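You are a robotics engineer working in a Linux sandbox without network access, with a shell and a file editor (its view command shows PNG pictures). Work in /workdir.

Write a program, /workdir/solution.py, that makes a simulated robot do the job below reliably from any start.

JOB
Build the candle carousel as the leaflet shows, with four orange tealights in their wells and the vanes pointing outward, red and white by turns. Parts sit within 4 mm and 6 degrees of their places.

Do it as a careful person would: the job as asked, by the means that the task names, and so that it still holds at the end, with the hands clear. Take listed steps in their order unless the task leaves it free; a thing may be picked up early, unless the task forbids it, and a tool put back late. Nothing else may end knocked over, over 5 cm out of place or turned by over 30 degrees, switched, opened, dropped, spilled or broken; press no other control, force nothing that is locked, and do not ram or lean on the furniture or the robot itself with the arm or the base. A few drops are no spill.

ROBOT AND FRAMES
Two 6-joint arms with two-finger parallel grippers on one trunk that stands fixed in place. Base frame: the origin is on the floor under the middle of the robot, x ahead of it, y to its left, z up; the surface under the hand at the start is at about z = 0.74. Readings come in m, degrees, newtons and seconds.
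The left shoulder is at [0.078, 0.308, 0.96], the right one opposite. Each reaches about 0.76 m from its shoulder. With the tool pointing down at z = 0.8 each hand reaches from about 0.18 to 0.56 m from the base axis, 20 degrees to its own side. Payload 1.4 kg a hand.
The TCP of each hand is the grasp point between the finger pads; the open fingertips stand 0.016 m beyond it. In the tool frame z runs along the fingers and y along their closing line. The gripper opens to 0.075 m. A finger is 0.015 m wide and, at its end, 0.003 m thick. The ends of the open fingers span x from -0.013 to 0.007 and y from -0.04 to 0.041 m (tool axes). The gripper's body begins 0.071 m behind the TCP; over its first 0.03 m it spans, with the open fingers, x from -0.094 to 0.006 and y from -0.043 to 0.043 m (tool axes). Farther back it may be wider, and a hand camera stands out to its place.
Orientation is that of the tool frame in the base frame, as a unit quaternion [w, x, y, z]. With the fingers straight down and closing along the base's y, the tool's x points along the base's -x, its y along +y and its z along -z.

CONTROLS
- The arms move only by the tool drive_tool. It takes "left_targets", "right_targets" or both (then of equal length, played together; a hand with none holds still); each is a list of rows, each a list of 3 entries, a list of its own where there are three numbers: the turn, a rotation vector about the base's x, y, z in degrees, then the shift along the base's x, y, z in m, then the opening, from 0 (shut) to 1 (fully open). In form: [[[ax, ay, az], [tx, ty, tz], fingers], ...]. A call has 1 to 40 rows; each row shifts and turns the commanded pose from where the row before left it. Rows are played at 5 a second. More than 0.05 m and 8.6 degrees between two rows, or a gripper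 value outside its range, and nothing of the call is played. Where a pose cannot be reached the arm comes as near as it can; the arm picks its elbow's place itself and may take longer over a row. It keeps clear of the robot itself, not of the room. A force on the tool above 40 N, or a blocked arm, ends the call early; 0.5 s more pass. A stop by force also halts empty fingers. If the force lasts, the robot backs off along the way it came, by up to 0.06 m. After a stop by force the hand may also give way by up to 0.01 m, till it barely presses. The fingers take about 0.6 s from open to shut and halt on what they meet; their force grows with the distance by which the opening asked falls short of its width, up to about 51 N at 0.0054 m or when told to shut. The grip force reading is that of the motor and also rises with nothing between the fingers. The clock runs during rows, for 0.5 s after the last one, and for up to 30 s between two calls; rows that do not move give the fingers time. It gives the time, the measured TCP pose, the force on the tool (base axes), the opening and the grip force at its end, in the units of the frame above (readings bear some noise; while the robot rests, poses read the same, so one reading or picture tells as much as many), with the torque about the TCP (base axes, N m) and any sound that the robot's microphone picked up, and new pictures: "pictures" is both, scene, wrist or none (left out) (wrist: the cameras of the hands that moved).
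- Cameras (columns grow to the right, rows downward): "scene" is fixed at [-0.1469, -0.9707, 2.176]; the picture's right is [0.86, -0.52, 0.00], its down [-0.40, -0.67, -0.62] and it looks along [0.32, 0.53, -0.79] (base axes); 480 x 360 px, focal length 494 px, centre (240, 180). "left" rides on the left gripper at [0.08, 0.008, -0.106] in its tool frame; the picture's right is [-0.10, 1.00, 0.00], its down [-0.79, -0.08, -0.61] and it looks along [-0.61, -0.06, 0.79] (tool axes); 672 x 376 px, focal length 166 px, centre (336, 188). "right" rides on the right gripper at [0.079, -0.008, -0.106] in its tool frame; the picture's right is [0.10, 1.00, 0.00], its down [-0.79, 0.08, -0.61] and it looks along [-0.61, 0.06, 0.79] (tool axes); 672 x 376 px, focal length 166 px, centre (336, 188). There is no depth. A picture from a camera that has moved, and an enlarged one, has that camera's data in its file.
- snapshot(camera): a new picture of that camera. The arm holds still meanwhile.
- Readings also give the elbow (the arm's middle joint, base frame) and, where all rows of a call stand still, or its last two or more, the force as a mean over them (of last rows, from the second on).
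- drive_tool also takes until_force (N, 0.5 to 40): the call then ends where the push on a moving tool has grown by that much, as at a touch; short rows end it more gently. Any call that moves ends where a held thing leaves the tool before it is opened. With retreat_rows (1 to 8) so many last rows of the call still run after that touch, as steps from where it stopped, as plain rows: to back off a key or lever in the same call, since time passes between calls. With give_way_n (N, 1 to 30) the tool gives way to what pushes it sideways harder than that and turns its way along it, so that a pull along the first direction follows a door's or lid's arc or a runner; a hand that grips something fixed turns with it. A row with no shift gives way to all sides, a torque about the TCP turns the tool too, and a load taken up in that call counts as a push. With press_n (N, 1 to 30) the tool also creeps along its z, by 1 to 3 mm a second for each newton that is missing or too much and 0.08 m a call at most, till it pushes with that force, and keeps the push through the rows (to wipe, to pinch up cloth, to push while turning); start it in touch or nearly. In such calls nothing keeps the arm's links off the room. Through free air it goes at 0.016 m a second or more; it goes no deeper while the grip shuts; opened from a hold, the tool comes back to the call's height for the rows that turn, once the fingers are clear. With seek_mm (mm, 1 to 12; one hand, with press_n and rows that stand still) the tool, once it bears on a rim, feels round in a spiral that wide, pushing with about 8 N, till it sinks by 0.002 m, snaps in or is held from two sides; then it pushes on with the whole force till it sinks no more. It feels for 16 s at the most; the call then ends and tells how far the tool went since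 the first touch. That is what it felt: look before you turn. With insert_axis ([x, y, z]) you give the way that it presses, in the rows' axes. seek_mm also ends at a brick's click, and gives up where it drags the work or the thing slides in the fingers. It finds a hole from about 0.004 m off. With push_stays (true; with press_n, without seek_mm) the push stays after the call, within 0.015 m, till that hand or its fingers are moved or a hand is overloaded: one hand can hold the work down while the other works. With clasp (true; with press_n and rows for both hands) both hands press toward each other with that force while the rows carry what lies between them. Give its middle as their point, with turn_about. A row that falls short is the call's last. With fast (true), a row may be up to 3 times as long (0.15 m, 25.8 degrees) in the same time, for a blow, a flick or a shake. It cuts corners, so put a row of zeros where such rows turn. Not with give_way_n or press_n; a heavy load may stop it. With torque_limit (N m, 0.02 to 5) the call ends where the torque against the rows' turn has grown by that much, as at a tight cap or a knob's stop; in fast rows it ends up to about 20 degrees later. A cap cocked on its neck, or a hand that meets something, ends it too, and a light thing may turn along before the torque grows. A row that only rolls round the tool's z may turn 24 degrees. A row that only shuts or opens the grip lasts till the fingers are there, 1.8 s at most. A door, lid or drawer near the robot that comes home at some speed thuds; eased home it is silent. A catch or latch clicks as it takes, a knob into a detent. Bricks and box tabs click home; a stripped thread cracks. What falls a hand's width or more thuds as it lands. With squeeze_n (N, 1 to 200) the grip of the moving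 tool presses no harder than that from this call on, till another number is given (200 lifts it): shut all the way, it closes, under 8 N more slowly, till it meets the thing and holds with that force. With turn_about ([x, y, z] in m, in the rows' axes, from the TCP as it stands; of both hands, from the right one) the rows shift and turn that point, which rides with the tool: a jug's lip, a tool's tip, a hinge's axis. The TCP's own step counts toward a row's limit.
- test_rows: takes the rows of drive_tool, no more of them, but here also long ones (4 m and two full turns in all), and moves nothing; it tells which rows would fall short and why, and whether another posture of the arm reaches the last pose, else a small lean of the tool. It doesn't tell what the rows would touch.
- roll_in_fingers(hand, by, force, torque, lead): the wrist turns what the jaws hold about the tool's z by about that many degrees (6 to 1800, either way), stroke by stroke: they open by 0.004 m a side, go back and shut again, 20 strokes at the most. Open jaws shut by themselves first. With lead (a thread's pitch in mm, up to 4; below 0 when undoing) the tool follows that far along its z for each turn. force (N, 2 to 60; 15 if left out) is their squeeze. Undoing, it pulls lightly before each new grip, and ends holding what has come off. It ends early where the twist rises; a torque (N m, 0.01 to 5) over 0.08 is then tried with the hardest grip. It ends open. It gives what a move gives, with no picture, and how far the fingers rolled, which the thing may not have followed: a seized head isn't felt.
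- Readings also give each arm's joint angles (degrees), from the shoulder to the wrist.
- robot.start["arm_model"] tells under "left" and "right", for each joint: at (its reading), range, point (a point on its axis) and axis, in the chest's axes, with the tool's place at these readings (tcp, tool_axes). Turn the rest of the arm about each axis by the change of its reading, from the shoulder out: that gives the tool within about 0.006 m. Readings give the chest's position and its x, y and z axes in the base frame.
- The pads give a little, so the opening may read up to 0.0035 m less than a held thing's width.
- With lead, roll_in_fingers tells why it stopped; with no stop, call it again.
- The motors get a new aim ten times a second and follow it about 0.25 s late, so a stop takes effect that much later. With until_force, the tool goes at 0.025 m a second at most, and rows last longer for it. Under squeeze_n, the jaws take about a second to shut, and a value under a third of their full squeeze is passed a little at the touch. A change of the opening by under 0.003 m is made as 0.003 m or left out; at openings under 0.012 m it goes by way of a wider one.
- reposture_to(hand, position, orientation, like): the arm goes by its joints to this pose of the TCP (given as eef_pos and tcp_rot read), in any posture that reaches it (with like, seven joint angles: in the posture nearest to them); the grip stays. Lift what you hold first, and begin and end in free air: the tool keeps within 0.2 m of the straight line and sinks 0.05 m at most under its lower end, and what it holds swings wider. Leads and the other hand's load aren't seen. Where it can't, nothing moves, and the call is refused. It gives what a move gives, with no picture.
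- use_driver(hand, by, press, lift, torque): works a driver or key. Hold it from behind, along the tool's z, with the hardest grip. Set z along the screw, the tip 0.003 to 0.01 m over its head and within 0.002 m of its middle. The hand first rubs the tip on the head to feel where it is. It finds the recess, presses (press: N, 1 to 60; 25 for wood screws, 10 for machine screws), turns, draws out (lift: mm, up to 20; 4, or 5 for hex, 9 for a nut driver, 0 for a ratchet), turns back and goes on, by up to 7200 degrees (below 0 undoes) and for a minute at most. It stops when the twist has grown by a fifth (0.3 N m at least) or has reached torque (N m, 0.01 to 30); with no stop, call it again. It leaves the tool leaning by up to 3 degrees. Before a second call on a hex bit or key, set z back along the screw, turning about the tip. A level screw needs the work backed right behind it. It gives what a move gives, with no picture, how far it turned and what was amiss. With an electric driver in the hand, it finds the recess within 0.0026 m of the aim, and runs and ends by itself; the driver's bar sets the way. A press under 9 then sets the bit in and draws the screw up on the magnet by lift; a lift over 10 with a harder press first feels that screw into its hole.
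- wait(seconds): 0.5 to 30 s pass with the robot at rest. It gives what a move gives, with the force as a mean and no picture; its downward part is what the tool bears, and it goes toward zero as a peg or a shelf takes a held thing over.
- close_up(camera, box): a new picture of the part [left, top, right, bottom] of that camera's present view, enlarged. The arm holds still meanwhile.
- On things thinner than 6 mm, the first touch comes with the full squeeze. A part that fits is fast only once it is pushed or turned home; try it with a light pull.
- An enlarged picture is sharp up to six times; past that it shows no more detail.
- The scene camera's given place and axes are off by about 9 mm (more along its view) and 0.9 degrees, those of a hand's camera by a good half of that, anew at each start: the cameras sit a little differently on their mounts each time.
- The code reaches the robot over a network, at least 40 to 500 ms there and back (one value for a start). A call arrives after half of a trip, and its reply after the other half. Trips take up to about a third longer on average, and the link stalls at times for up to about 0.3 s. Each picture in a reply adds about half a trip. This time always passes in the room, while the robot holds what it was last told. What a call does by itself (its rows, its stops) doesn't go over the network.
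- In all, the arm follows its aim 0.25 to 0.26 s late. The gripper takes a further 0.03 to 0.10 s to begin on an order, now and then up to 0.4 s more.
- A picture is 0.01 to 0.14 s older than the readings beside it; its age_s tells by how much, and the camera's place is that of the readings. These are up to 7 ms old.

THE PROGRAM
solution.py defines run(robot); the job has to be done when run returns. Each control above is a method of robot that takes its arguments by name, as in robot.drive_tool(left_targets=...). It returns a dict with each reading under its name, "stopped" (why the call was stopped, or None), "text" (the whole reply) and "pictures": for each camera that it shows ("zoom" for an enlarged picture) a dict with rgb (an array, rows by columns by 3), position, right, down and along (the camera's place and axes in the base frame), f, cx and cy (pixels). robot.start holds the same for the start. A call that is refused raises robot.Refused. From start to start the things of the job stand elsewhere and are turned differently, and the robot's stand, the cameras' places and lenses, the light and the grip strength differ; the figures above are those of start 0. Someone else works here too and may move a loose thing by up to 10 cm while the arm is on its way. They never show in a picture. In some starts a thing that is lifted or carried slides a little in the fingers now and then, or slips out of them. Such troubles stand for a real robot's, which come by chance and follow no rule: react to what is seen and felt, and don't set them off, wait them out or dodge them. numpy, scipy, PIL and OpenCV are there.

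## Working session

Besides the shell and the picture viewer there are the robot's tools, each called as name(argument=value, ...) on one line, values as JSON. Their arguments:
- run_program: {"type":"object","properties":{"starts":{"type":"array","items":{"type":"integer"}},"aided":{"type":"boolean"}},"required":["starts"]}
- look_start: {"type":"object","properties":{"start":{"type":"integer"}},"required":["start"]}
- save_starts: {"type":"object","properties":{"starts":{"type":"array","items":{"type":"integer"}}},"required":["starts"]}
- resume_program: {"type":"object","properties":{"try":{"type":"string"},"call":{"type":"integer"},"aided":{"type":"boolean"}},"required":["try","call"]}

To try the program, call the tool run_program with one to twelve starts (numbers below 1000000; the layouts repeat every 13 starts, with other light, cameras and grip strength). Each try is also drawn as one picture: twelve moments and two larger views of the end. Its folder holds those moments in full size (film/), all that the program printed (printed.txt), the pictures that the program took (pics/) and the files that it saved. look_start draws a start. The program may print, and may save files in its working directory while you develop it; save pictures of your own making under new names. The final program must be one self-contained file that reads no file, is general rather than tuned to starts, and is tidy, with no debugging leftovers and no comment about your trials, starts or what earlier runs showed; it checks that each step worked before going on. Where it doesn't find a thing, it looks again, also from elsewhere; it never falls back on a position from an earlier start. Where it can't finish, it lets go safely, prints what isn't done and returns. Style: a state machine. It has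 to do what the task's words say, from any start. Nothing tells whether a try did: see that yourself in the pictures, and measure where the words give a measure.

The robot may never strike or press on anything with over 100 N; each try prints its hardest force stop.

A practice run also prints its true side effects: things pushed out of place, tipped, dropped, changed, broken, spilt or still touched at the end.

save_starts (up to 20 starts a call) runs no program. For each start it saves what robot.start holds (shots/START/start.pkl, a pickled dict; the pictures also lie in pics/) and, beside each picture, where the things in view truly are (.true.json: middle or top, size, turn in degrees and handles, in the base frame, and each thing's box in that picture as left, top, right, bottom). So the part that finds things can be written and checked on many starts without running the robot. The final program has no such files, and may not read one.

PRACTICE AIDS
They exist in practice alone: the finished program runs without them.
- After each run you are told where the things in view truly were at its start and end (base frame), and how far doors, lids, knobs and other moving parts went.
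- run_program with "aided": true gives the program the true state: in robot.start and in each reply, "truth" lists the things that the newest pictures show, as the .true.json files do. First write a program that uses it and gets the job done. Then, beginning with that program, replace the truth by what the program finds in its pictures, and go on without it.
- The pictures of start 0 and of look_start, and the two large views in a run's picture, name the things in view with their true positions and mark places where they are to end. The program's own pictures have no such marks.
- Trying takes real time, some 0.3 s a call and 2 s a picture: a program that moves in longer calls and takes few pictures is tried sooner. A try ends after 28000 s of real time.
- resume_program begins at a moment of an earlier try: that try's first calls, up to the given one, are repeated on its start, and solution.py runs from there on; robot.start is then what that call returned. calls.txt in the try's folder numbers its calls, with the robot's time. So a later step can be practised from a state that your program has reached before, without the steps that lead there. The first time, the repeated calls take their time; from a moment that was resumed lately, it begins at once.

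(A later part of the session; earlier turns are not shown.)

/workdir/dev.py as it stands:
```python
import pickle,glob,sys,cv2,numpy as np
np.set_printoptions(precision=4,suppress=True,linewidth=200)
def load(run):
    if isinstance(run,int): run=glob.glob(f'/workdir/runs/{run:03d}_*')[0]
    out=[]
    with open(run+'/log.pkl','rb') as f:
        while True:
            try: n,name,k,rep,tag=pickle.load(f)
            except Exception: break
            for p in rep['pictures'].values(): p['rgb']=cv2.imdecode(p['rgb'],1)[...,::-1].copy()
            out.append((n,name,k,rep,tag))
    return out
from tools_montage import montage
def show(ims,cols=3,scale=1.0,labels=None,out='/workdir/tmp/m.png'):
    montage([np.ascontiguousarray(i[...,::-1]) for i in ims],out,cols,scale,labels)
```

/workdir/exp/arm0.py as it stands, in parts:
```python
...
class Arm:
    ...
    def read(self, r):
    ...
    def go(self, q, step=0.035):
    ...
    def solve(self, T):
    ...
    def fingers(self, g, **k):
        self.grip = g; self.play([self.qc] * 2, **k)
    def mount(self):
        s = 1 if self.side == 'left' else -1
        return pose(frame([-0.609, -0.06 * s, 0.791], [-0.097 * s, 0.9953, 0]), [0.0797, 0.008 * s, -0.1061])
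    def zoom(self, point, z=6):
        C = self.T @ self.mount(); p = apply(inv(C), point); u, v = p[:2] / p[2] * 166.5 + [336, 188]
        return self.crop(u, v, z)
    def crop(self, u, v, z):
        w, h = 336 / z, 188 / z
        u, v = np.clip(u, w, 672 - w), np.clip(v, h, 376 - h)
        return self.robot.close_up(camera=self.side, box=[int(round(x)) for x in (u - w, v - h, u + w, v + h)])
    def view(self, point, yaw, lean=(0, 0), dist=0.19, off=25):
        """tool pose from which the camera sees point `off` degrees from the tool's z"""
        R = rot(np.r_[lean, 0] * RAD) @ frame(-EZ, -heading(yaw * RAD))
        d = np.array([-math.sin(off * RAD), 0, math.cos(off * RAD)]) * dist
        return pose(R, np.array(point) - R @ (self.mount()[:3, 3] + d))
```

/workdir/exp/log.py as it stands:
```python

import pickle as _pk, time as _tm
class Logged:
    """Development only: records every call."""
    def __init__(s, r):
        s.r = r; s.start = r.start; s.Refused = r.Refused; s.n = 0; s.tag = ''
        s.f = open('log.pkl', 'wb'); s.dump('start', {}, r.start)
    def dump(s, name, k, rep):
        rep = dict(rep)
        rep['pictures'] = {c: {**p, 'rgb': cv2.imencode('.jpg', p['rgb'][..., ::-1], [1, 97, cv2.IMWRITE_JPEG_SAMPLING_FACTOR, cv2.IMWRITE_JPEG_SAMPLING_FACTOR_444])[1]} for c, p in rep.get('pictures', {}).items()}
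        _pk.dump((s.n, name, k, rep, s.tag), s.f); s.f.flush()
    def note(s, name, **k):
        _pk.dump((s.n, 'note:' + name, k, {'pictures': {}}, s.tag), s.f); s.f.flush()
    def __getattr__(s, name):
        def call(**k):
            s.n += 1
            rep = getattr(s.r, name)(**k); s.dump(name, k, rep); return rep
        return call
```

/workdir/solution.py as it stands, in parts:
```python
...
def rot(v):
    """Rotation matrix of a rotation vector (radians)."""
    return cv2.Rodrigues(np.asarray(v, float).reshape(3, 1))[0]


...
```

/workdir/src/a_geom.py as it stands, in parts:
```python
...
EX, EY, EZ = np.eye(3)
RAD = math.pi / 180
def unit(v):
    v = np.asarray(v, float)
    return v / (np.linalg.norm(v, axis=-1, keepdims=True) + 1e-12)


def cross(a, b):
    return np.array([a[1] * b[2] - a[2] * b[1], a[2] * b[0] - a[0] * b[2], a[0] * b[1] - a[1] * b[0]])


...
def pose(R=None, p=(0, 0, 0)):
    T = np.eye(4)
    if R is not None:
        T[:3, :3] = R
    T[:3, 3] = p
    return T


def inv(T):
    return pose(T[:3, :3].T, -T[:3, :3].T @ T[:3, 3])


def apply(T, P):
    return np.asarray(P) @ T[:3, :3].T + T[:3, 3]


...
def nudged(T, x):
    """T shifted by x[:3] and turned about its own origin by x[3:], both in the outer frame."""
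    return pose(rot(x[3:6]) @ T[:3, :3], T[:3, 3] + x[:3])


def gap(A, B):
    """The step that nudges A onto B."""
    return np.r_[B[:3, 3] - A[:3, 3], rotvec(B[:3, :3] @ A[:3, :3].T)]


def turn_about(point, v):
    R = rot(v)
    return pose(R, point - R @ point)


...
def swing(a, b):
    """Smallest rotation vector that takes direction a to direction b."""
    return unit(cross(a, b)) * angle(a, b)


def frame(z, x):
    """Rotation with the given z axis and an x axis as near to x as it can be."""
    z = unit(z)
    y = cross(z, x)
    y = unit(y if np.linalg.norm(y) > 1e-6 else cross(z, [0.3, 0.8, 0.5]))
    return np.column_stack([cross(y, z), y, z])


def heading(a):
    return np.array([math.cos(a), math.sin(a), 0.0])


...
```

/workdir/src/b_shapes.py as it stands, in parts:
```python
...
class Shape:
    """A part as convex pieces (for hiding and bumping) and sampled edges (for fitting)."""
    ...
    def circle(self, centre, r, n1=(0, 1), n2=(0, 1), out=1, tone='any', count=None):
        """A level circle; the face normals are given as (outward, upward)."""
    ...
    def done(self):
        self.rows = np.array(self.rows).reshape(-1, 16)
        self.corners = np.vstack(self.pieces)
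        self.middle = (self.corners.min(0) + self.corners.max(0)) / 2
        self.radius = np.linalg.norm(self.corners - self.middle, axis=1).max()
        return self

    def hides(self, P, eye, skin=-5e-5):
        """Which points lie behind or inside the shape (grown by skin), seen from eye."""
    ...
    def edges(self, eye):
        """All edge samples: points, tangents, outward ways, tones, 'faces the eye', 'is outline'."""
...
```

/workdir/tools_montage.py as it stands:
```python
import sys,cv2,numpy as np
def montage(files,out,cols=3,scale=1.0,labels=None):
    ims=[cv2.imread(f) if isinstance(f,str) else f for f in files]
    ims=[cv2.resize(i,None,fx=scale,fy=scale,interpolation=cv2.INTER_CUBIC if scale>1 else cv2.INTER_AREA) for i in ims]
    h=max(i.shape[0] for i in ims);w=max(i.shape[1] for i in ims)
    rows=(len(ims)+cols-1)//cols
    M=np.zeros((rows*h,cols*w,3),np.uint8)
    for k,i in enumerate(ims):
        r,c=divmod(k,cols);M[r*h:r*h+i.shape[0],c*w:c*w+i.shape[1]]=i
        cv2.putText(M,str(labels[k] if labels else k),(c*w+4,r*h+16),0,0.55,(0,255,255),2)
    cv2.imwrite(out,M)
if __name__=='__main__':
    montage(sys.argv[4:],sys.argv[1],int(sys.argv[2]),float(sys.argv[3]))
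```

View /workdir/tmp/m.png

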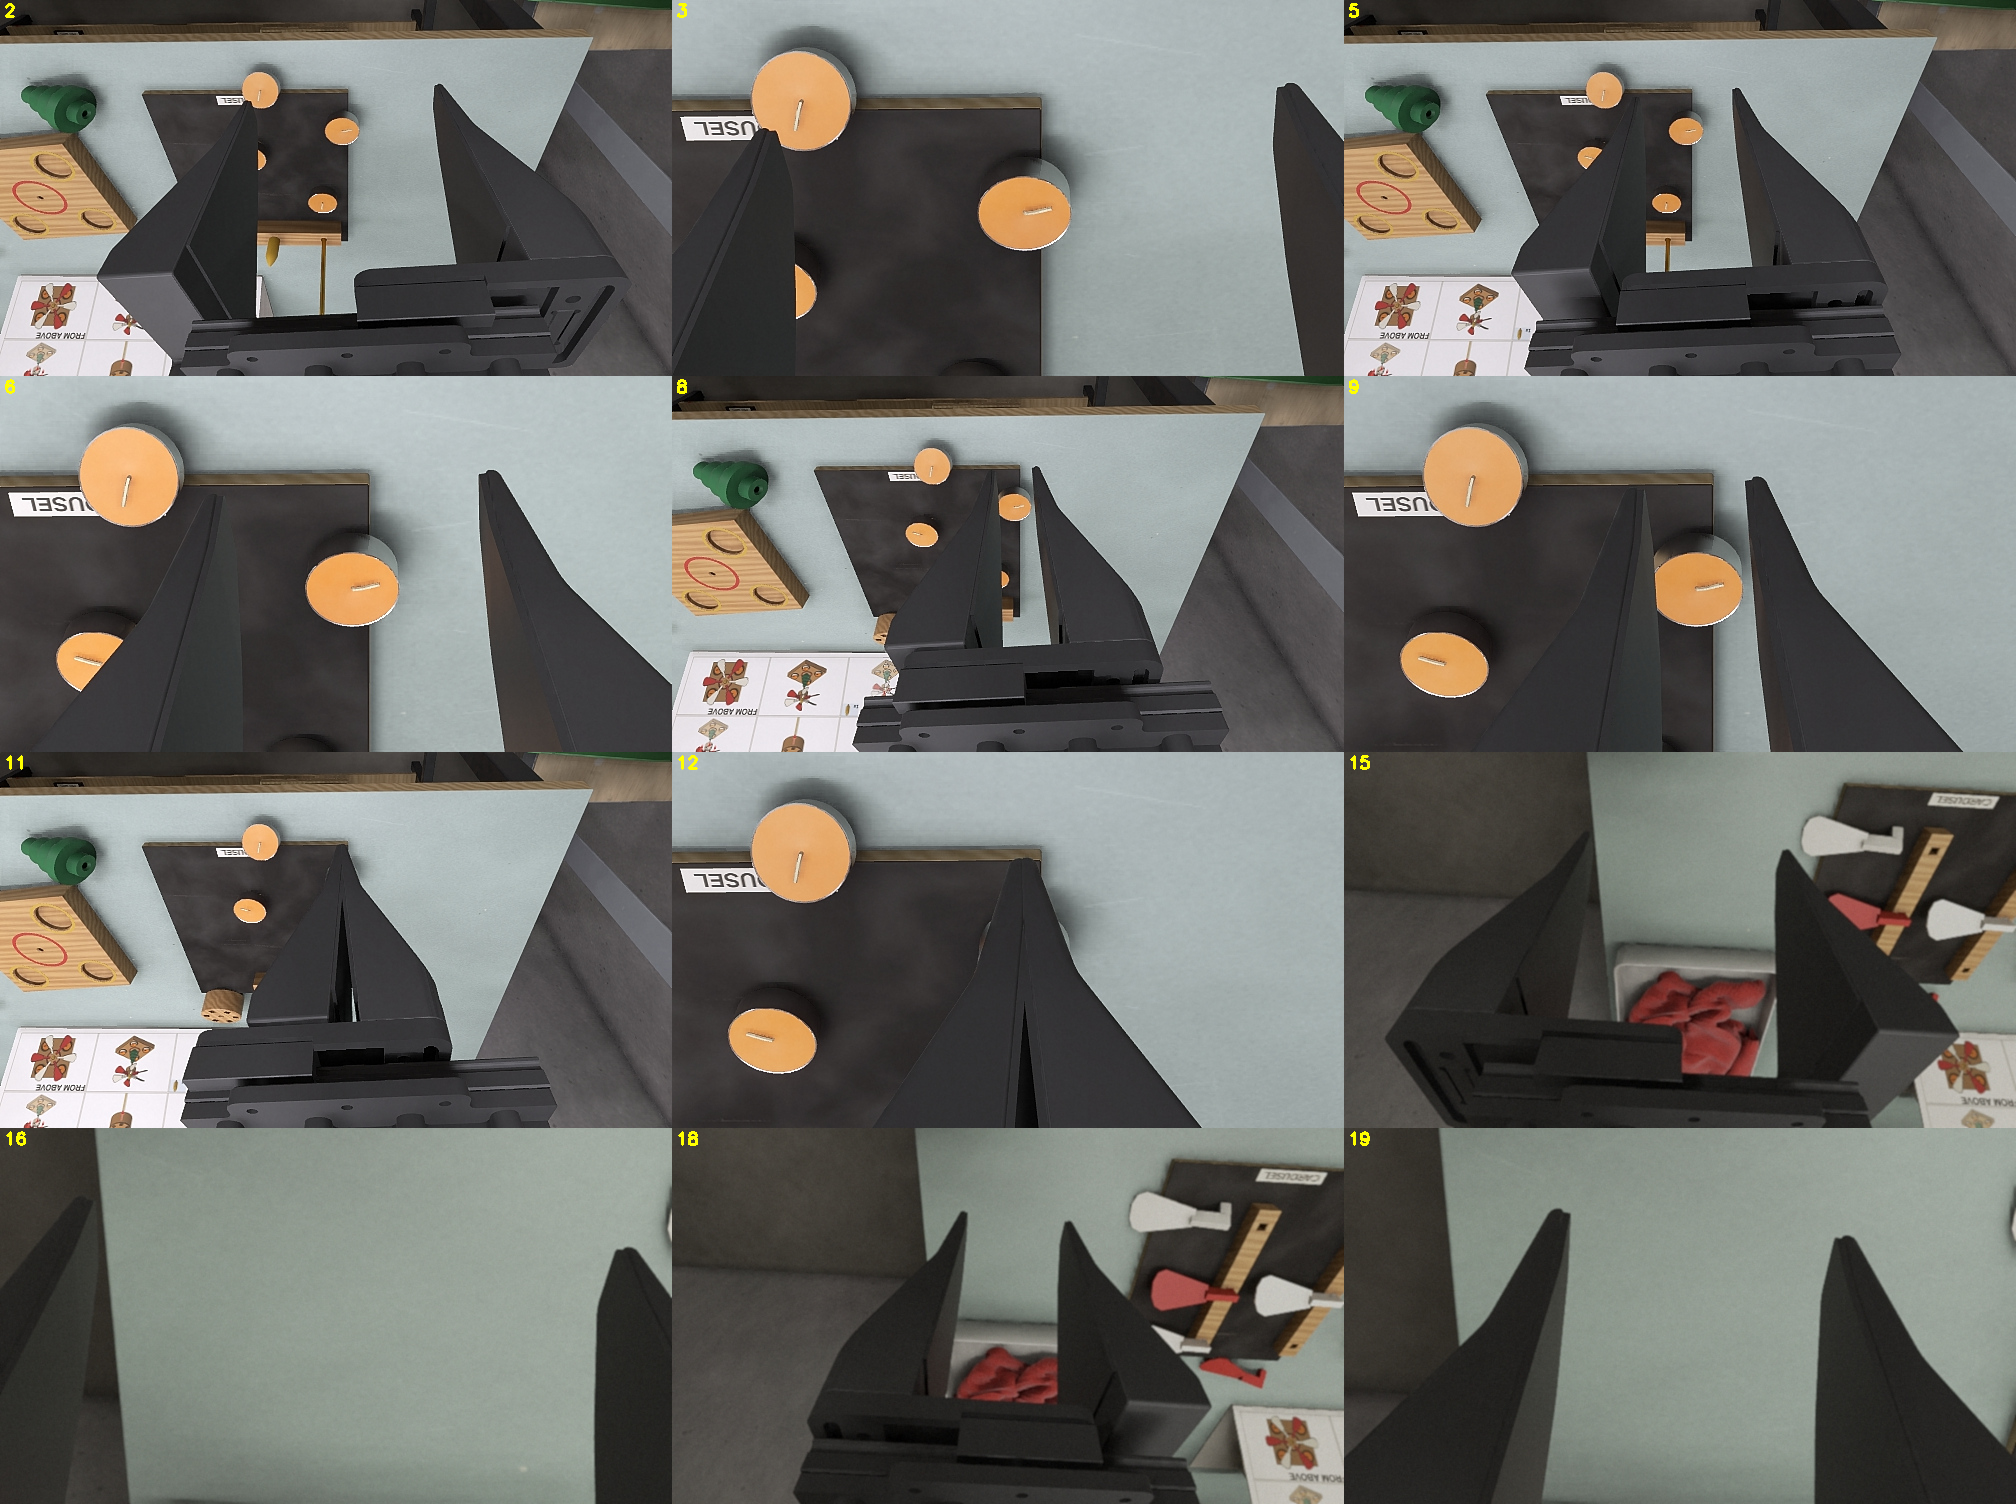

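```bash
cd /workdir; cat > src/c_sight.py <<'E'


# ---------------------------------------------------------------- pictures

class View:
    """One picture; C is the pose of its camera."""

    def __init__(self, picture, C):
        self.rgb = cv2.GaussianBlur(picture['rgb'].astype(np.float32), (0, 0), 0.7)
        self.f, self.centre = picture['f'], np.array([picture['cx'], picture['cy']]) - 0.5
        self.size = np.array(self.rgb.shape[1::-1])
        self.C = C

    def project(self, P):
        """Pixels and depths of points."""
        X = apply(inv(self.C), P)
        return X[..., :2] / np.maximum(X[..., 2:], 1e-3) * self.f + self.centre, X[..., 2]

    def rays(self, uv):
        xy = (np.asarray(uv, float) - self.centre) / self.f
        return unit(np.concatenate([xy, np.ones(xy.shape[:-1] + (1,))], -1) @ self.C[:3, :3].T)

    def on_level(self, uv, z):
        """Where the pixels' rays meet the level plane at height z."""
        d = self.rays(uv)
        return self.C[:3, 3] + d * ((z - self.C[2, 3]) / np.minimum(d[..., 2:], -1e-3))

    def inside(self, uv, margin=0):
        return ((uv >= margin) & (uv <= self.size - 1 - margin)).all(-1)

    def sample(self, image, uv):
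        uv = np.asarray(uv, np.float32)
        return cv2.remap(image, uv[..., 0], uv[..., 1], cv2.INTER_LINEAR, borderMode=cv2.BORDER_REPLICATE)

    def edge_points(self, shape, T, blockers=()):
        """The shape's edge samples that this picture shows, and their outward normals in it."""
        eye = apply(inv(T), self.C[:3, 3])
        P, along, out, tone, facing, outline = shape.edges(eye)
        X = apply(T, P)
        uv, depth = self.project(X)
        index = np.flatnonzero(facing & (depth > 0.02) & self.inside(uv, 3))
        index = index[~shape.hides(P[index], eye)]
        for other, B in blockers:
            B = inv(B)
            index = index[~other.hides(apply(B, X[index]), apply(B, self.C[:3, 3]), 0.0006)]
        t = self.project(apply(T, P[index] + 1e-4 * along[index]))[0] - uv[index]
        broadside = np.linalg.norm(t, axis=1) * depth[index] / self.f > 2e-5
        index, t = index[broadside], unit(t[broadside])
        n = np.column_stack([t[:, 1], -t[:, 0]])
        away = self.project(apply(T, P[index] + 1e-4 * out[index]))[0] - uv[index]
        n *= np.where((n * away).sum(1) < 0, -1, 1)[:, None]
        return index, P[index], uv[index], n, tone[index], outline[index]

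    def find_edges(self, uv, n, tone, reach):
        """Along each normal: offsets and strengths of the three clearest colour steps."""
        pitch = max(0.5, reach / 16)
        s = np.arange(-reach - 2 * pitch, reach + 2.5 * pitch, pitch)
        line = uv[:, None] + s[:, None] * n[:, None]
        side = np.column_stack([n[:, 1], -n[:, 0]])[:, None] * 1.3
        profile = sum(self.sample(self.rgb, line + k * side) for k in (-1, 0, 1)) / 3
        drop = (profile[:, :-2] - profile[:, 2:]) / (0.4 * profile[:, 1:-1].mean(2, keepdims=True) + 30)
        drop /= min(2 * pitch, 2.0)
        grey = drop.mean(2)
        plain = np.sqrt(grey ** 2 + 1.5 * ((drop - grey[..., None]) ** 2).sum(2))
        score = np.where((tone == 0)[:, None], plain, np.einsum('nsc,nc->ns', drop, TONE_WAYS[tone]))
        a, b, c = score[:, :-2], score[:, 1:-1], score[:, 2:]
        peak = np.where((b > a) & (b >= c) & (b > 0.015), b, 0)
        offset = s[2:-2] + pitch * np.clip(0.5 * (c - a) / (2 * b - a - c + 1e-9), -0.5, 0.5)
        best = np.argsort(-peak, axis=1)[:, :3]
        return np.take_along_axis(offset, best, 1), np.take_along_axis(peak, best, 1)


class Fit:
    """A part's pose as fitted to a picture, with what the picture says for it."""

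    def __init__(self, T, info=None, support=0.0, count=0):
        self.T, self.support, self.count = T, support, count
        self.info = np.zeros((6, 6)) if info is None else info


def stiffness(shift, turn):
    """Information of a pose that is known to within shift (m) and turn (degrees), per axis."""
    return np.diag(np.r_[np.ones(3) * shift, np.ones(3) * turn * RAD] ** -2.0)


def fit_shape(view, shape, T, prior, reaches=(8, 4, 2.5), blockers=(), anchor=None):
    """Moves the shape from T until its edges lie on those of the picture."""
    anchor = T if anchor is None else anchor
    R, eye = view.C[:3, :3], view.C[:3, 3]
    for reach in reaches:
        _, P, uv, n, tone, outline = view.edge_points(shape, T, blockers)
        if len(P) < 12:
            return Fit(T)
        offset, strength = view.find_edges(uv, n, tone, reach)
        target = (uv * n).sum(1)[:, None] + offset
        trust = strength / (strength + 0.08) * np.where(outline, 1.0, 0.5)[:, None]
        trust *= strength / (strength[:, :1] + 1e-6)
        for spread in np.maximum(reach * np.array([0.7, 0.5, 0.35, 0.25, 0.2]), 0.6):
            X = apply(T, P)
            uv, depth = view.project(X)
            miss = target - (uv * n).sum(1)[:, None]
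            share = trust / (1 + (miss / spread) ** 2) ** 2
            share *= share / (share.sum(1, keepdims=True) + 1e-9)
            weight = share.sum(1)
            g = np.column_stack([n * view.f, -((uv - view.centre) * n).sum(1)]) / depth[:, None] @ R.T
            J = np.hstack([g, np.cross(X - T[:3, 3], g)])
            scale = min(1.0, 120 / len(P)) / max(spread, 0.8) ** 2
            info = (J.T * weight) @ J * scale
            pull = J.T @ (share * miss).sum(1) * scale + prior @ gap(T, anchor)
            T = nudged(T, np.linalg.solve(info + prior, pull))
    met = ((np.abs(miss) < 1.2) & (strength > 0.03)).any(1)
    return Fit(T, info, met[outline].mean() if outline.any() else 0.0, int((met & outline).sum()))
E
cat > src/b_tones.py <<'E'


# How a colour falls when an edge is crossed from the inside; 'any' takes every step.
TONES = ['any', 'red', 'yellow', 'green', 'warm', 'dark', 'bright']
TONE_WAYS = np.array([[0, 0, 0], [0.9, -1.2, 0], [0, 1.1, -1.5], [-1.5, 1.4, 0], [1.0, 0, -1.1],
                      [-0.33, -0.33, -0.33], [0.33, 0.33, 0.33]])
E
cat > exp/e2.py <<'E'

def run(robot):
    robot = Logged(robot)
    L, R = Arm(robot, 'left'), Arm(robot, 'right')
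    B = [t for t in robot.start['truth'] if t['name'] == 'carousel base'][0]['centre']; B = np.array([B[0], B[1], 0.766])
    rng = np.random.default_rng(1)
    home = {a: a.solve(pose(frame(-EZ, -EX), [0.25, 0.47 * s, 0.97])) for a, s in ((L, 1), (R, -1))}
    for a in (L, R):
        robot.tag = 'fingers'
        a.go(a.solve(pose(frame(-EZ, -EX), [0.25, 0.62 * (1 if a is L else -1), 0.97])))
        for g in (1, 0.5, 0.1):
            a.fingers(g); a.crop(336, 215, 2.2); a.crop(336, 185, 5)
        a.fingers(1); a.go(home[a])
    for a, s in ((L, 1), (R, -1)):
        robot.tag = 'kin'
        n = 0; last = a.q
        while n < 22:
            p = np.array([rng.uniform(0.25, 0.52), s * rng.uniform(-0.05, 0.3), rng.uniform(0.92, 1.03)])
            d = unit(B - p)
            z = unit(d * 0.6 - EZ + rng.normal(size=3) * 0.3)
            T = pose(frame(z, -heading(rng.uniform(-2.3, 2.3))), p); q = a.solve(T)
            if q is None or z[2] > -0.6: continue
            X = apply(inv(T @ a.mount()), B); uv = X[:2] / X[2] * 166.5 + [336, 188]
            if not (X[2] > 0 and 100 < uv[0] < 572 and 50 < uv[1] < 130): continue
            if np.linalg.norm(X) > 0.42: continue
            a.go(q); a.zoom(B, min(5, 7.5 * X[2])); n += 1
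            if n % 6 == 0:
                for dq in (np.array([1, 1, 1, 1, 1, 1]), -np.array([1, 1, 1, 1, 1, 1])):
                    a.go(q + dq * 3 * RAD); a.go(q); a.zoom(B, min(5, 7.5 * X[2]))
        a.go(home[a])
E
cat src/a_geom.py exp/log.py exp/arm0.py exp/e2.py > solution.py
```

```text
(no output)
```

run_program(starts=[6,2,13], aided=true)

```text
start 6: the program ran to its end; ended at 230 s after 150 calls; force stops 0; side effects: none; picture: runs/007_start6/film.png
truly, at the start (base frame, m): carousel base middle [0.369, 0.014, 0.753], turned 104.0 degrees; spindle middle [0.508, 0.386, 0.826], turned -92.0 degrees; wooden tree middle [0.468, 0.224, 0.787], turned 156.0 degrees; vane hub middle [0.308, 0.226, 0.764], turned -26.0 degrees; finial middle [0.505, 0.316, 0.786], turned -92.0 degrees; orange tealight middle [0.401, 0.427, 0.755], turned -55.0 degrees; orange tealight middle [0.358, 0.342, 0.756], turned 86.0 degrees; orange tealight middle [0.468, 0.415, 0.756], turned 8.0 degrees; orange tealight middle [0.444, 0.342, 0.756], turned 122.0 degrees; red vane middle [0.322, -0.123, 0.753], turned -158.0 degrees; white vane middle [0.414, -0.187, 0.765], turned -90.0 degrees; red vane middle [0.414, -0.299, 0.765], turned -90.0 degrees; white vane middle [0.288, -0.313, 0.752], turned -164.0 degrees; red vane middle [0.539, -0.176, 0.757], turned 121.0 degrees; white vane middle [0.494, -0.299, 0.765], turned -90.0 degrees; vane board middle [0.41, -0.245, 0.752], turned -90.0 degrees
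truly, at the end (base frame, m): carousel base middle [0.369, 0.014, 0.753], turned 104.0 degrees; spindle middle [0.508, 0.386, 0.826], turned -92.0 degrees; wooden tree middle [0.468, 0.224, 0.787], turned 156.0 degrees; vane hub middle [0.308, 0.226, 0.764], turned -26.0 degrees; finial middle [0.505, 0.316, 0.786], turned -92.0 degrees; orange tealight middle [0.401, 0.427, 0.755], turned -55.0 degrees; orange tealight middle [0.358, 0.342, 0.756], turned 86.0 degrees; orange tealight middle [0.468, 0.415, 0.756], turned 8.0 degrees; orange tealight middle [0.444, 0.342, 0.756], turned 122.0 degrees; red vane middle [0.322, -0.123, 0.753], turned -158.0 degrees; white vane middle [0.414, -0.187, 0.765], turned -90.0 degrees; red vane middle [0.414, -0.299, 0.765], turned -90.0 degrees; white vane middle [0.288, -0.313, 0.752], turned -164.0 degrees; red vane middle [0.539, -0.176, 0.757], turned 121.0 degrees; white vane middle [0.494, -0.299, 0.765], turned -90.0 degrees; spindle board middle [0.411, 0.311, 0.755], turned -92.0 degrees
STOP clock: 4.6
left_eef_pos: [0.2591, 0.6069, 0.9725]
left_tcp_rot: [-0.003, -0.009, 1.0, 0.0]
left_wrist_force: [-1.4, -1.3, -0.3]
left_wrist_torque: [0.02, -0.03, -0.06]
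left_gripper_width: 0.0751
left_gripper_force: 0.1
left_joint angles: [-51.6, 27.4, 0.0, 72.3, 80.6, 90.3, -50.6]
left_elbow: [0.1482, 0.4111, 1.194]
right_eef_pos: [0.3149, -0.118, 0.9642]
right_tcp_rot: [0.011, -0.008, 1.0, 0.0]
right_wrist_force: [-0.3, -0.3, 0.1]
right_wrist_torque: [-0.01, 0.01, -0.01]
right_gripper_width: 0.0751
right_gripper_force: 0.1
right_joint angles: [31.7, 16.1, 0.0, 89.5, 73.3, 90.6, 30.8]
right_elbow: [0.139, -0.251, 1.2139]
left joints allow a turn about the tool's z of: [60.0, -170.0]
the left forearm leant on something, up to 19 N
chest position: [0.0001, -0.0002, 0.9599]
chest axes: [[1.0, 0.0, 0.0], [0.0, 1.0, 0.0], [0.0, 0.0, 1.0]]
stops so far: 1
stopped in row 19 (left hand): the arm was blocked; the commanded pose is now the measured one

start 2: the program ran to its end; ended at 277 s after 150 calls; force stops 0; side effects: none; picture: runs/007_start2/film.png
truly, at the start (base frame, m): carousel base middle [0.464, 0.003, 0.753], turned 104.0 degrees; spindle middle [0.554, 0.387, 0.826], turned -89.0 degrees; wooden tree middle [0.38, 0.208, 0.787], turned -10.0 degrees; vane hub middle [0.606, 0.223, 0.761], turned -103.0 degrees; finial middle [0.554, 0.317, 0.786], turned -89.0 degrees; orange tealight middle [0.341, 0.359, 0.756], turned 18.0 degrees; orange tealight middle [0.335, 0.285, 0.756], turned -49.0 degrees; orange tealight middle [0.478, 0.383, 0.756], turned 145.0 degrees; orange tealight middle [0.426, 0.322, 0.756], turned -86.0 degrees; red vane middle [0.34, -0.179, 0.755], turned 135.0 degrees; white vane middle [0.446, -0.18, 0.765], turned -89.0 degrees; red vane middle [0.454, -0.328, 0.753], turned -114.0 degrees; white vane middle [0.356, -0.27, 0.76], turned -14.0 degrees; red vane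 middle [0.602, -0.169, 0.747], turned -98.0 degrees; white vane middle [0.528, -0.291, 0.765], turned -89.0 degrees; vane board middle [0.443, -0.238, 0.752], turned -89.0 degrees
truly, at the end (base frame, m): carousel base middle [0.464, 0.003, 0.753], turned 104.0 degrees; spindle middle [0.554, 0.387, 0.826], turned -89.0 degrees; wooden tree middle [0.38, 0.208, 0.787], turned -10.0 degrees; vane hub middle [0.606, 0.223, 0.761], turned -103.0 degrees; finial middle [0.554, 0.317, 0.786], turned -89.0 degrees; orange tealight middle [0.341, 0.359, 0.756], turned 18.0 degrees; orange tealight middle [0.335, 0.285, 0.756], turned -49.0 degrees; orange tealight middle [0.478, 0.383, 0.756], turned 145.0 degrees; orange tealight middle [0.426, 0.322, 0.756], turned -86.0 degrees; red vane middle [0.34, -0.179, 0.755], turned 135.0 degrees; white vane middle [0.446, -0.18, 0.765], turned -89.0 degrees; red vane middle [0.454, -0.328, 0.753], turned -114.0 degrees; white vane middle [0.356, -0.27, 0.76], turned -14.0 degrees; red vane middle [0.602, -0.169, 0.747], turned -98.0 degrees; white vane middle [0.528, -0.291, 0.765], turned -89.0 degrees; spindle board middle [0.46, 0.308, 0.755], turned -89.0 degrees

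start 13: the program ran to its end; ended at 227 s after 150 calls; force stops 1, the hardest at 40 N; side effects: none; picture: runs/007_start13/film.png
truly, at the start (base frame, m): carousel base middle [0.471, -0.081, 0.753], turned -163.0 degrees; spindle middle [0.581, 0.295, 0.826], turned -88.0 degrees; wooden tree middle [0.393, 0.147, 0.787], turned 177.0 degrees; vane hub middle [0.504, 0.146, 0.764], turned 6.0 degrees; finial middle [0.583, 0.225, 0.786], turned -88.0 degrees; orange tealight middle [0.347, 0.252, 0.753], turned 85.0 degrees; orange tealight middle [0.413, 0.207, 0.756], turned 8.0 degrees; orange tealight middle [0.472, 0.322, 0.756], turned -46.0 degrees; orange tealight middle [0.535, 0.232, 0.756], turned -134.0 degrees; red vane middle [0.364, -0.262, 0.756], turned 18.0 degrees; white vane middle [0.467, -0.268, 0.765], turned -92.0 degrees; red vane middle [0.464, -0.38, 0.765], turned -92.0 degrees; white vane middle [0.309, -0.376, 0.751], turned 139.0 degrees; red vane middle [0.556, -0.3, 0.752], turned 175.0 degrees; white vane middle [0.544, -0.383, 0.765], turned -92.0 degrees; vane board middle [0.461, -0.326, 0.752], turned -92.0 degrees
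truly, at the end (base frame, m): carousel base middle [0.471, -0.081, 0.753], turned -163.0 degrees; spindle middle [0.581, 0.295, 0.826], turned -88.0 degrees; wooden tree middle [0.393, 0.147, 0.787], turned 177.0 degrees; vane hub middle [0.504, 0.146, 0.764], turned 6.0 degrees; finial middle [0.583, 0.225, 0.786], turned -88.0 degrees; orange tealight middle [0.347, 0.252, 0.753], turned 85.0 degrees; orange tealight middle [0.413, 0.207, 0.756], turned 8.0 degrees; orange tealight middle [0.472, 0.322, 0.756], turned -46.0 degrees; orange tealight middle [0.535, 0.232, 0.756], turned -134.0 degrees; red vane middle [0.364, -0.262, 0.756], turned 18.0 degrees; white vane middle [0.467, -0.268, 0.765], turned -92.0 degrees; red vane middle [0.464, -0.38, 0.765], turned -92.0 degrees; white vane middle [0.309, -0.376, 0.751], turned 139.0 degrees; red vane middle [0.556, -0.3, 0.752], turned 175.0 degrees; white vane middle [0.544, -0.383, 0.765], turned -92.0 degrees; vane board middle [0.461, -0.326, 0.752], turned -92.0 degrees
STOP clock: 1.7
left_eef_pos: [0.2875, 0.5148, 0.9712]
left_tcp_rot: [-0.006, -0.008, 1.0, 0.011]
left_wrist_force: [-1.5, -1.6, -0.4]
left_wrist_torque: [-0.01, 0.02, -0.07]
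left_gripper_width: 0.0752
left_gripper_force: 0.1
left_joint angles: [-37.8, 16.1, 0.0, 88.3, 75.4, 91.4, -36.8]
left_elbow: [0.1339, 0.3572, 1.2141]
right_eef_pos: [0.2877, -0.1683, 0.9866]
right_tcp_rot: [-0.002, -0.003, 1.0, 0.009]
right_wrist_force: [-0.2, 0.1, -0.7]
right_wrist_torque: [0.02, 0.03, 0.02]
right_gripper_width: 0.0752
right_gripper_force: 0.1
right_joint angles: [25.3, 6.3, 0.0, 96.5, 76.9, 89.0, 25.0]
right_elbow: [0.104, -0.2789, 1.2219]
left joints allow a turn about the tool's z of: [80.0, -160.0]
the left forearm leant on something, up to 11 N
chest position: [-0.0001, -0.0002, 0.96]
chest axes: [[1.0, 0.0, 0.0], [0.0, 1.0, 0.0], [0.0, 0.0, 1.0]]
stops so far: 1, the hardest at 40 N
stopped in row 6 (left hand): the force on the tool passed its limit at 40 N (the readings are from after the stop); the commanded pose is now the measured one
```

```bash
ls /workdir/runs
```

```text
002_start1
003_start4
004_start0
006_start4
007_start13
007_start2
007_start6
```

```bash
cd /workdir; ls runs/007_start13/film; python3 tools_montage.py tmp/m.png 3 1.3 runs/007_start13/film/0[0-2]*.png runs/007_start6/film/0[0-1]*.png shots/12/pics/000_scene.png; python3 - <<'E'
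from dev import *
for run in ['runs/007_start13','runs/007_start6','runs/007_start2']:
    for n,name,k,r,t in load(run)[:3]:
        if name=='drive_tool': print(n,len(k['left_targets']),r['clock'],r['left_eef_pos'],r['left_joint angles'],r['stopped'])
E
```

```text
00_0s.png
01_16s.png
02_33s.png
03_50s.png
04_69s.png
05_85s.png
06_97s.png
07_115s.png
08_137s.png
09_161s.png
10_199s.png
11_227s.png
1 8 1.7 [0.2875, 0.5148, 0.9712] [-37.8, 16.1, 0.0, 88.3, 75.4, 91.4, -36.8] stopped in row 6 (left hand): the force on the tool passed its limit at 40 N (the readings are from after the stop); the commanded pose is now the measured one
2 2 2.7 [0.2876, 0.5144, 0.9712] [-37.7, 16.1, 0.0, 88.3, 75.4, 91.5, -36.6] None
1 19 4.6 [0.2591, 0.6069, 0.9725] [-51.6, 27.4, 0.0, 72.3, 80.6, 90.3, -50.6] stopped in row 19 (left hand): the arm was blocked; the commanded pose is now the measured one
2 2 5.7 [0.2592, 0.6066, 0.9725] [-51.6, 27.4, 0.0, 72.3, 80.6, 90.3, -50.4] None
1 7 2.1 [0.2464, 0.6202, 0.971] [-54.0, 28.3, 0.0, 71.3, 80.8, 90.7, -53.0] None
2 2 3.3 [0.2471, 0.6205, 0.9709] [-54.0, 28.3, 0.0, 71.3, 80.7, 90.6, -53.4] None
```

View /workdir/tmp/m.png

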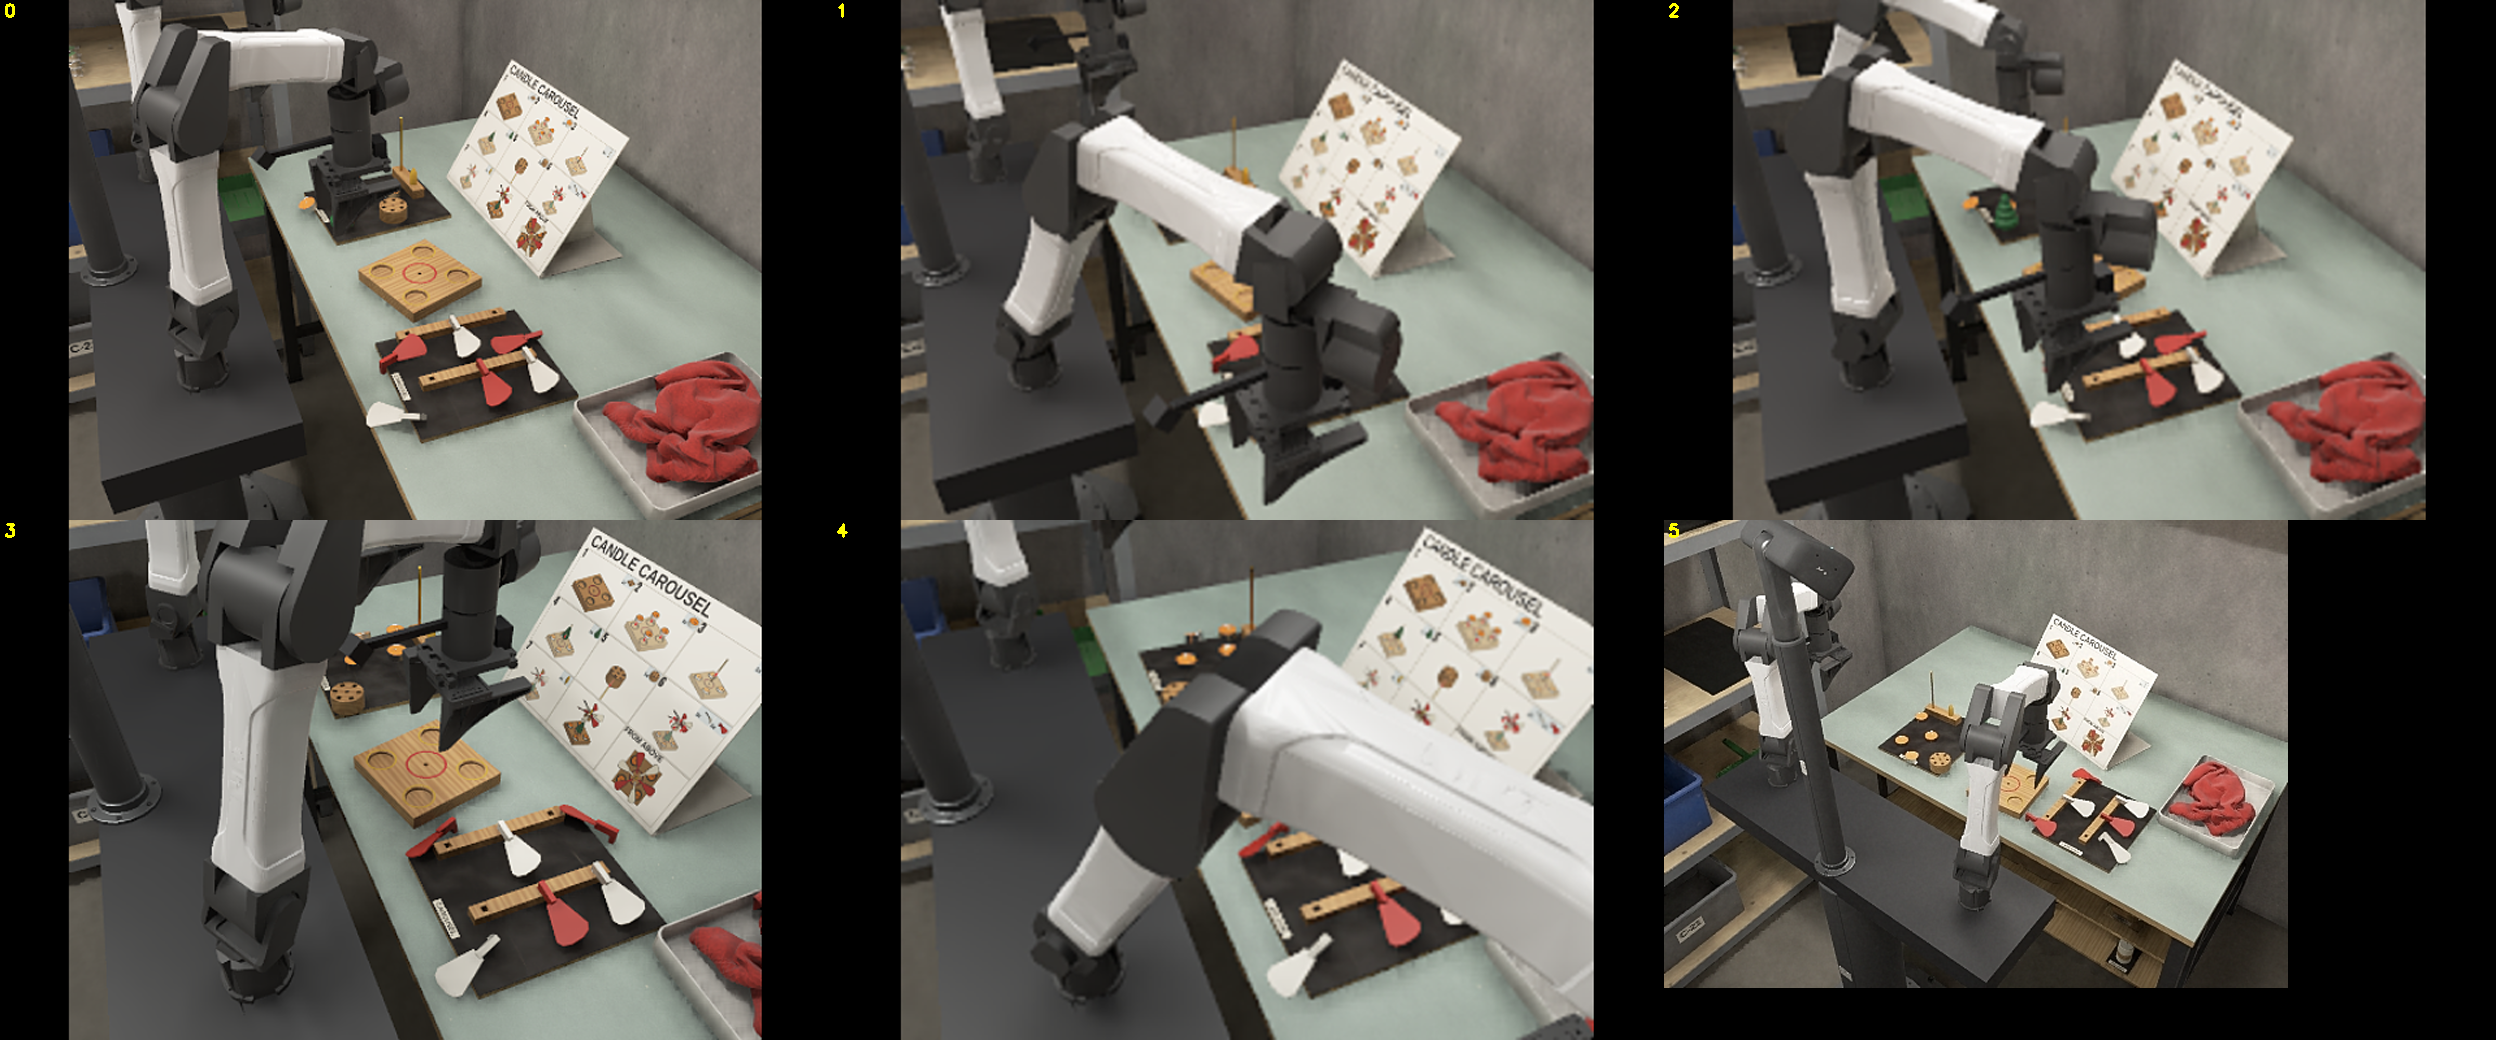

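```bash
cd /workdir; cat >> dev.py <<'E'
def lib(*names):
    return ''.join(open(f'/workdir/src/{n}.py').read() for n in names)
def draw(view,items,blockers=(),img=None,scale=1):
    im=np.ascontiguousarray(np.clip(view.rgb,0,255).astype(np.uint8)) if img is None else img
    if scale!=1: im=cv2.resize(im,None,fx=scale,fy=scale,interpolation=cv2.INTER_CUBIC)
    for k,(shape,T) in enumerate(items):
        _,P,uv,n,tone,ol=view.edge_points(shape,T,blockers)
        for p,o in zip(uv,ol):
            cv2.circle(im,tuple(int(x) for x in ((p+0.5)*scale-0.5)*16),14,[(0,255,0),(0,255,255),(255,0,255),(255,255,0)][k%4] if o else (0,120,255),-1,cv2.LINE_AA,4)
    return im
def piccam(p):
    T=np.eye(4); R=np.column_stack([p['right'],p['down'],p['along']]); u,s,v=np.linalg.svd(R); T[:3,:3]=u@v; T[:3,3]=p['position']; return T
E
cat > tmp/calib.py <<'E'
from dev import *
exec(lib('a_geom','b_tones','b_shapes','c_sight'))
def calibrate(build,x0,obs,rounds=3,sig=None,reach=3,verbose=True,bias=True,blockers=None):
    """obs: list of [view,T]; optimises the shape parameters and poses"""
    x=np.array(x0,float); K=len(x); sig=np.ones(K)*1.0 if sig is None else np.array(sig,float)
    for it in range(rounds):
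        S=build(x); Sd=[build(x+np.eye(K)[k]*1e-2) for k in range(K)]
        H=np.diag(1/sig**2); b=(np.array(x0)-x)/sig**2; rs=[]
        for i,o in enumerate(obs):
            v,T=o[:2]; bl=o[2] if len(o)>2 else ()
            T=o[1]=fit_shape(v,S,T,stiffness(0.02,10),(reach*1.5,reach),bl).T
            idx,P,uv,n,tone,ol=v.edge_points(S,T,bl)
            off,st=v.find_edges(uv,n,tone,reach)
            off,st=off[:,0],st[:,0]
            w=(st>0.03)*st/(st+0.08)/(1+(off/(reach/3))**2)**2*np.where(ol,1,0.5)
            eye=apply(inv(T),v.C[:3,3])
            Js=np.array([((v.project(apply(T,s.edges(eye)[0][idx]))[0]-uv)*n).sum(1)/1e-2 for s in Sd]).T
            Jp=np.array([((v.project(apply(nudged(T,np.eye(6)[k]*1e-5),P))[0]-uv)*n).sum(1)/1e-5 for k in range(6)]).T
            if bias: Jp=np.c_[Jp,ol*1.0]
            A=(Jp.T*w)@Jp+np.diag(np.r_[[1e3]*3,[10]*3,[30.]][:Jp.shape[1]]); B=(Js.T*w)@Jp
            H+=(Js.T*w)@Js-B@np.linalg.solve(A,B.T); b+=Js.T@(w*off)-B@np.linalg.solve(A,Jp.T@(w*off))
            rs.append(np.sqrt((w*off**2).sum()/w.sum()))
        x=x+np.linalg.solve(H,b)
        if verbose and (it==rounds-1): print(x.round(2),'\n sd',np.sqrt(np.diag(np.linalg.inv(H))).round(2),'rms',np.mean(rs).round(3))
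    return x
def base(x):
    wx,ro,ri,yo,yi,hr,hz,wr,wz=np.array(x)*1e-3
    s=Shape(0.003)
    s.box((-0.082,-0.082,-0.026),(0.082,0.082,0),count=40)
    s.circle(np.zeros(3),ro,tone='red',count=60); s.circle(np.zeros(3),ri,out=-1,tone='red',count=60)
    s.circle(np.zeros(3),hr,out=1,tone='dark',count=12)
    for a in (1,-1):
        for b in (1,-1):
            s.circle(np.array([a*wx,b*wx,0]),yo,tone='yellow',count=40); s.circle(np.array([a*wx,b*wx,0]),yi,out=-1,tone='yellow',count=40)
    return s.done()
E
cat > tmp/k1.py <<'E'
exec(open('tmp/calib.py').read())
x0=[50,32.5,28.5,25.5,21.5,3.5,0,0,0]
S=base(x0); data={}
for run in ['runs/007_start6','runs/007_start2','runs/007_start13']:
    L=load(run); st=L[0][3]
    b=[t for t in st['truth'] if t['name']=='carousel base'][0]
    B=pose(rot(EZ*b['yaw']*RAD),[*b['centre'][:2],0.766])
    obs=[]
    for n,name,k,r,t in L:
        if name=='drive_tool': last=r
        if name=='close_up' and t=='kin':
            p=r['pictures']['zoom']; v=View(p,piccam(p)); l=np.log(v.rgb+8)
            m=((l[...,0]-l[...,1]>0.5)&(l[...,1]-l[...,2]<0.2)).astype(np.uint8)
            cs=[c for c in cv2.findContours(m,cv2.RETR_EXTERNAL,cv2.CHAIN_APPROX_NONE)[0] if len(c)>60]
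            cs=[c for c in cs if m[int(c[:,0,1].mean()),int(c[:,0,0].mean())]==0]
            if not cs: continue
            c=max(cs,key=cv2.contourArea); ce=cv2.fitEllipse(c)[0]
            T=turn_about(v.C[:3,3],swing(B[:3,3]-v.C[:3,3],v.rays(ce)))@B
            f=max((fit_shape(v,S,nudged(T,np.r_[0,0,0,0,0,a*RAD]),stiffness(0.02,5),(24,12,6,4,3)) for a in(-5,0,5)),key=lambda f:f.support)
            obs.append([v,f.T,(),k['camera'],last,f.support])
    print(run,len(obs),np.array([o[5] for o in obs]).round(2))
    data[run]=(st,B,obs)
allobs=[o for st,B,obs in data.values() for o in obs if o[5]>0.3]
x=calibrate(base,x0,allobs[::3],6,reach=4)
x=calibrate(base,x,allobs[::2],3,reach=2.5)
S=base(x); out={}
for run,(st,B,obs) in data.items():
    rec=[]
    for o in obs:
        f=fit_shape(o[0],S,o[1],stiffness(0.05,10),(8,4,2.5,2.5)); o[1]=f.T
        rec.append((o[3],{k:v for k,v in o[4].items() if k not in('pictures','truth')},o[0].C,f.T,f.info,f.support))
    print(np.array([r[5] for r in rec]).round(2))
    out[run]=({k:v for k,v in st.items() if k!='pictures'},B,rec)
pickle.dump(out,open('tmp/kin.pkl','wb'))
show([draw(o[0],[(S,o[1])]) for o in allobs[::25]],3)
E
PYTHONPATH=. python3 tmp/k1.py
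```

```text
Traceback (most recent call last):
  File "/workdir/tmp/k1.py", line 1, in <module>
    exec(open('tmp/calib.py').read())
    ~~~~^^^^^^^^^^^^^^^^^^^^^^^^^^^^^
  File "<string>", line 1, in <module>
  File "/workdir/dev.py", line 1, in <module>
    import pickle,glob,sys,cv2,numpy as np
ModuleNotFoundError: No module named 'cv2'
```

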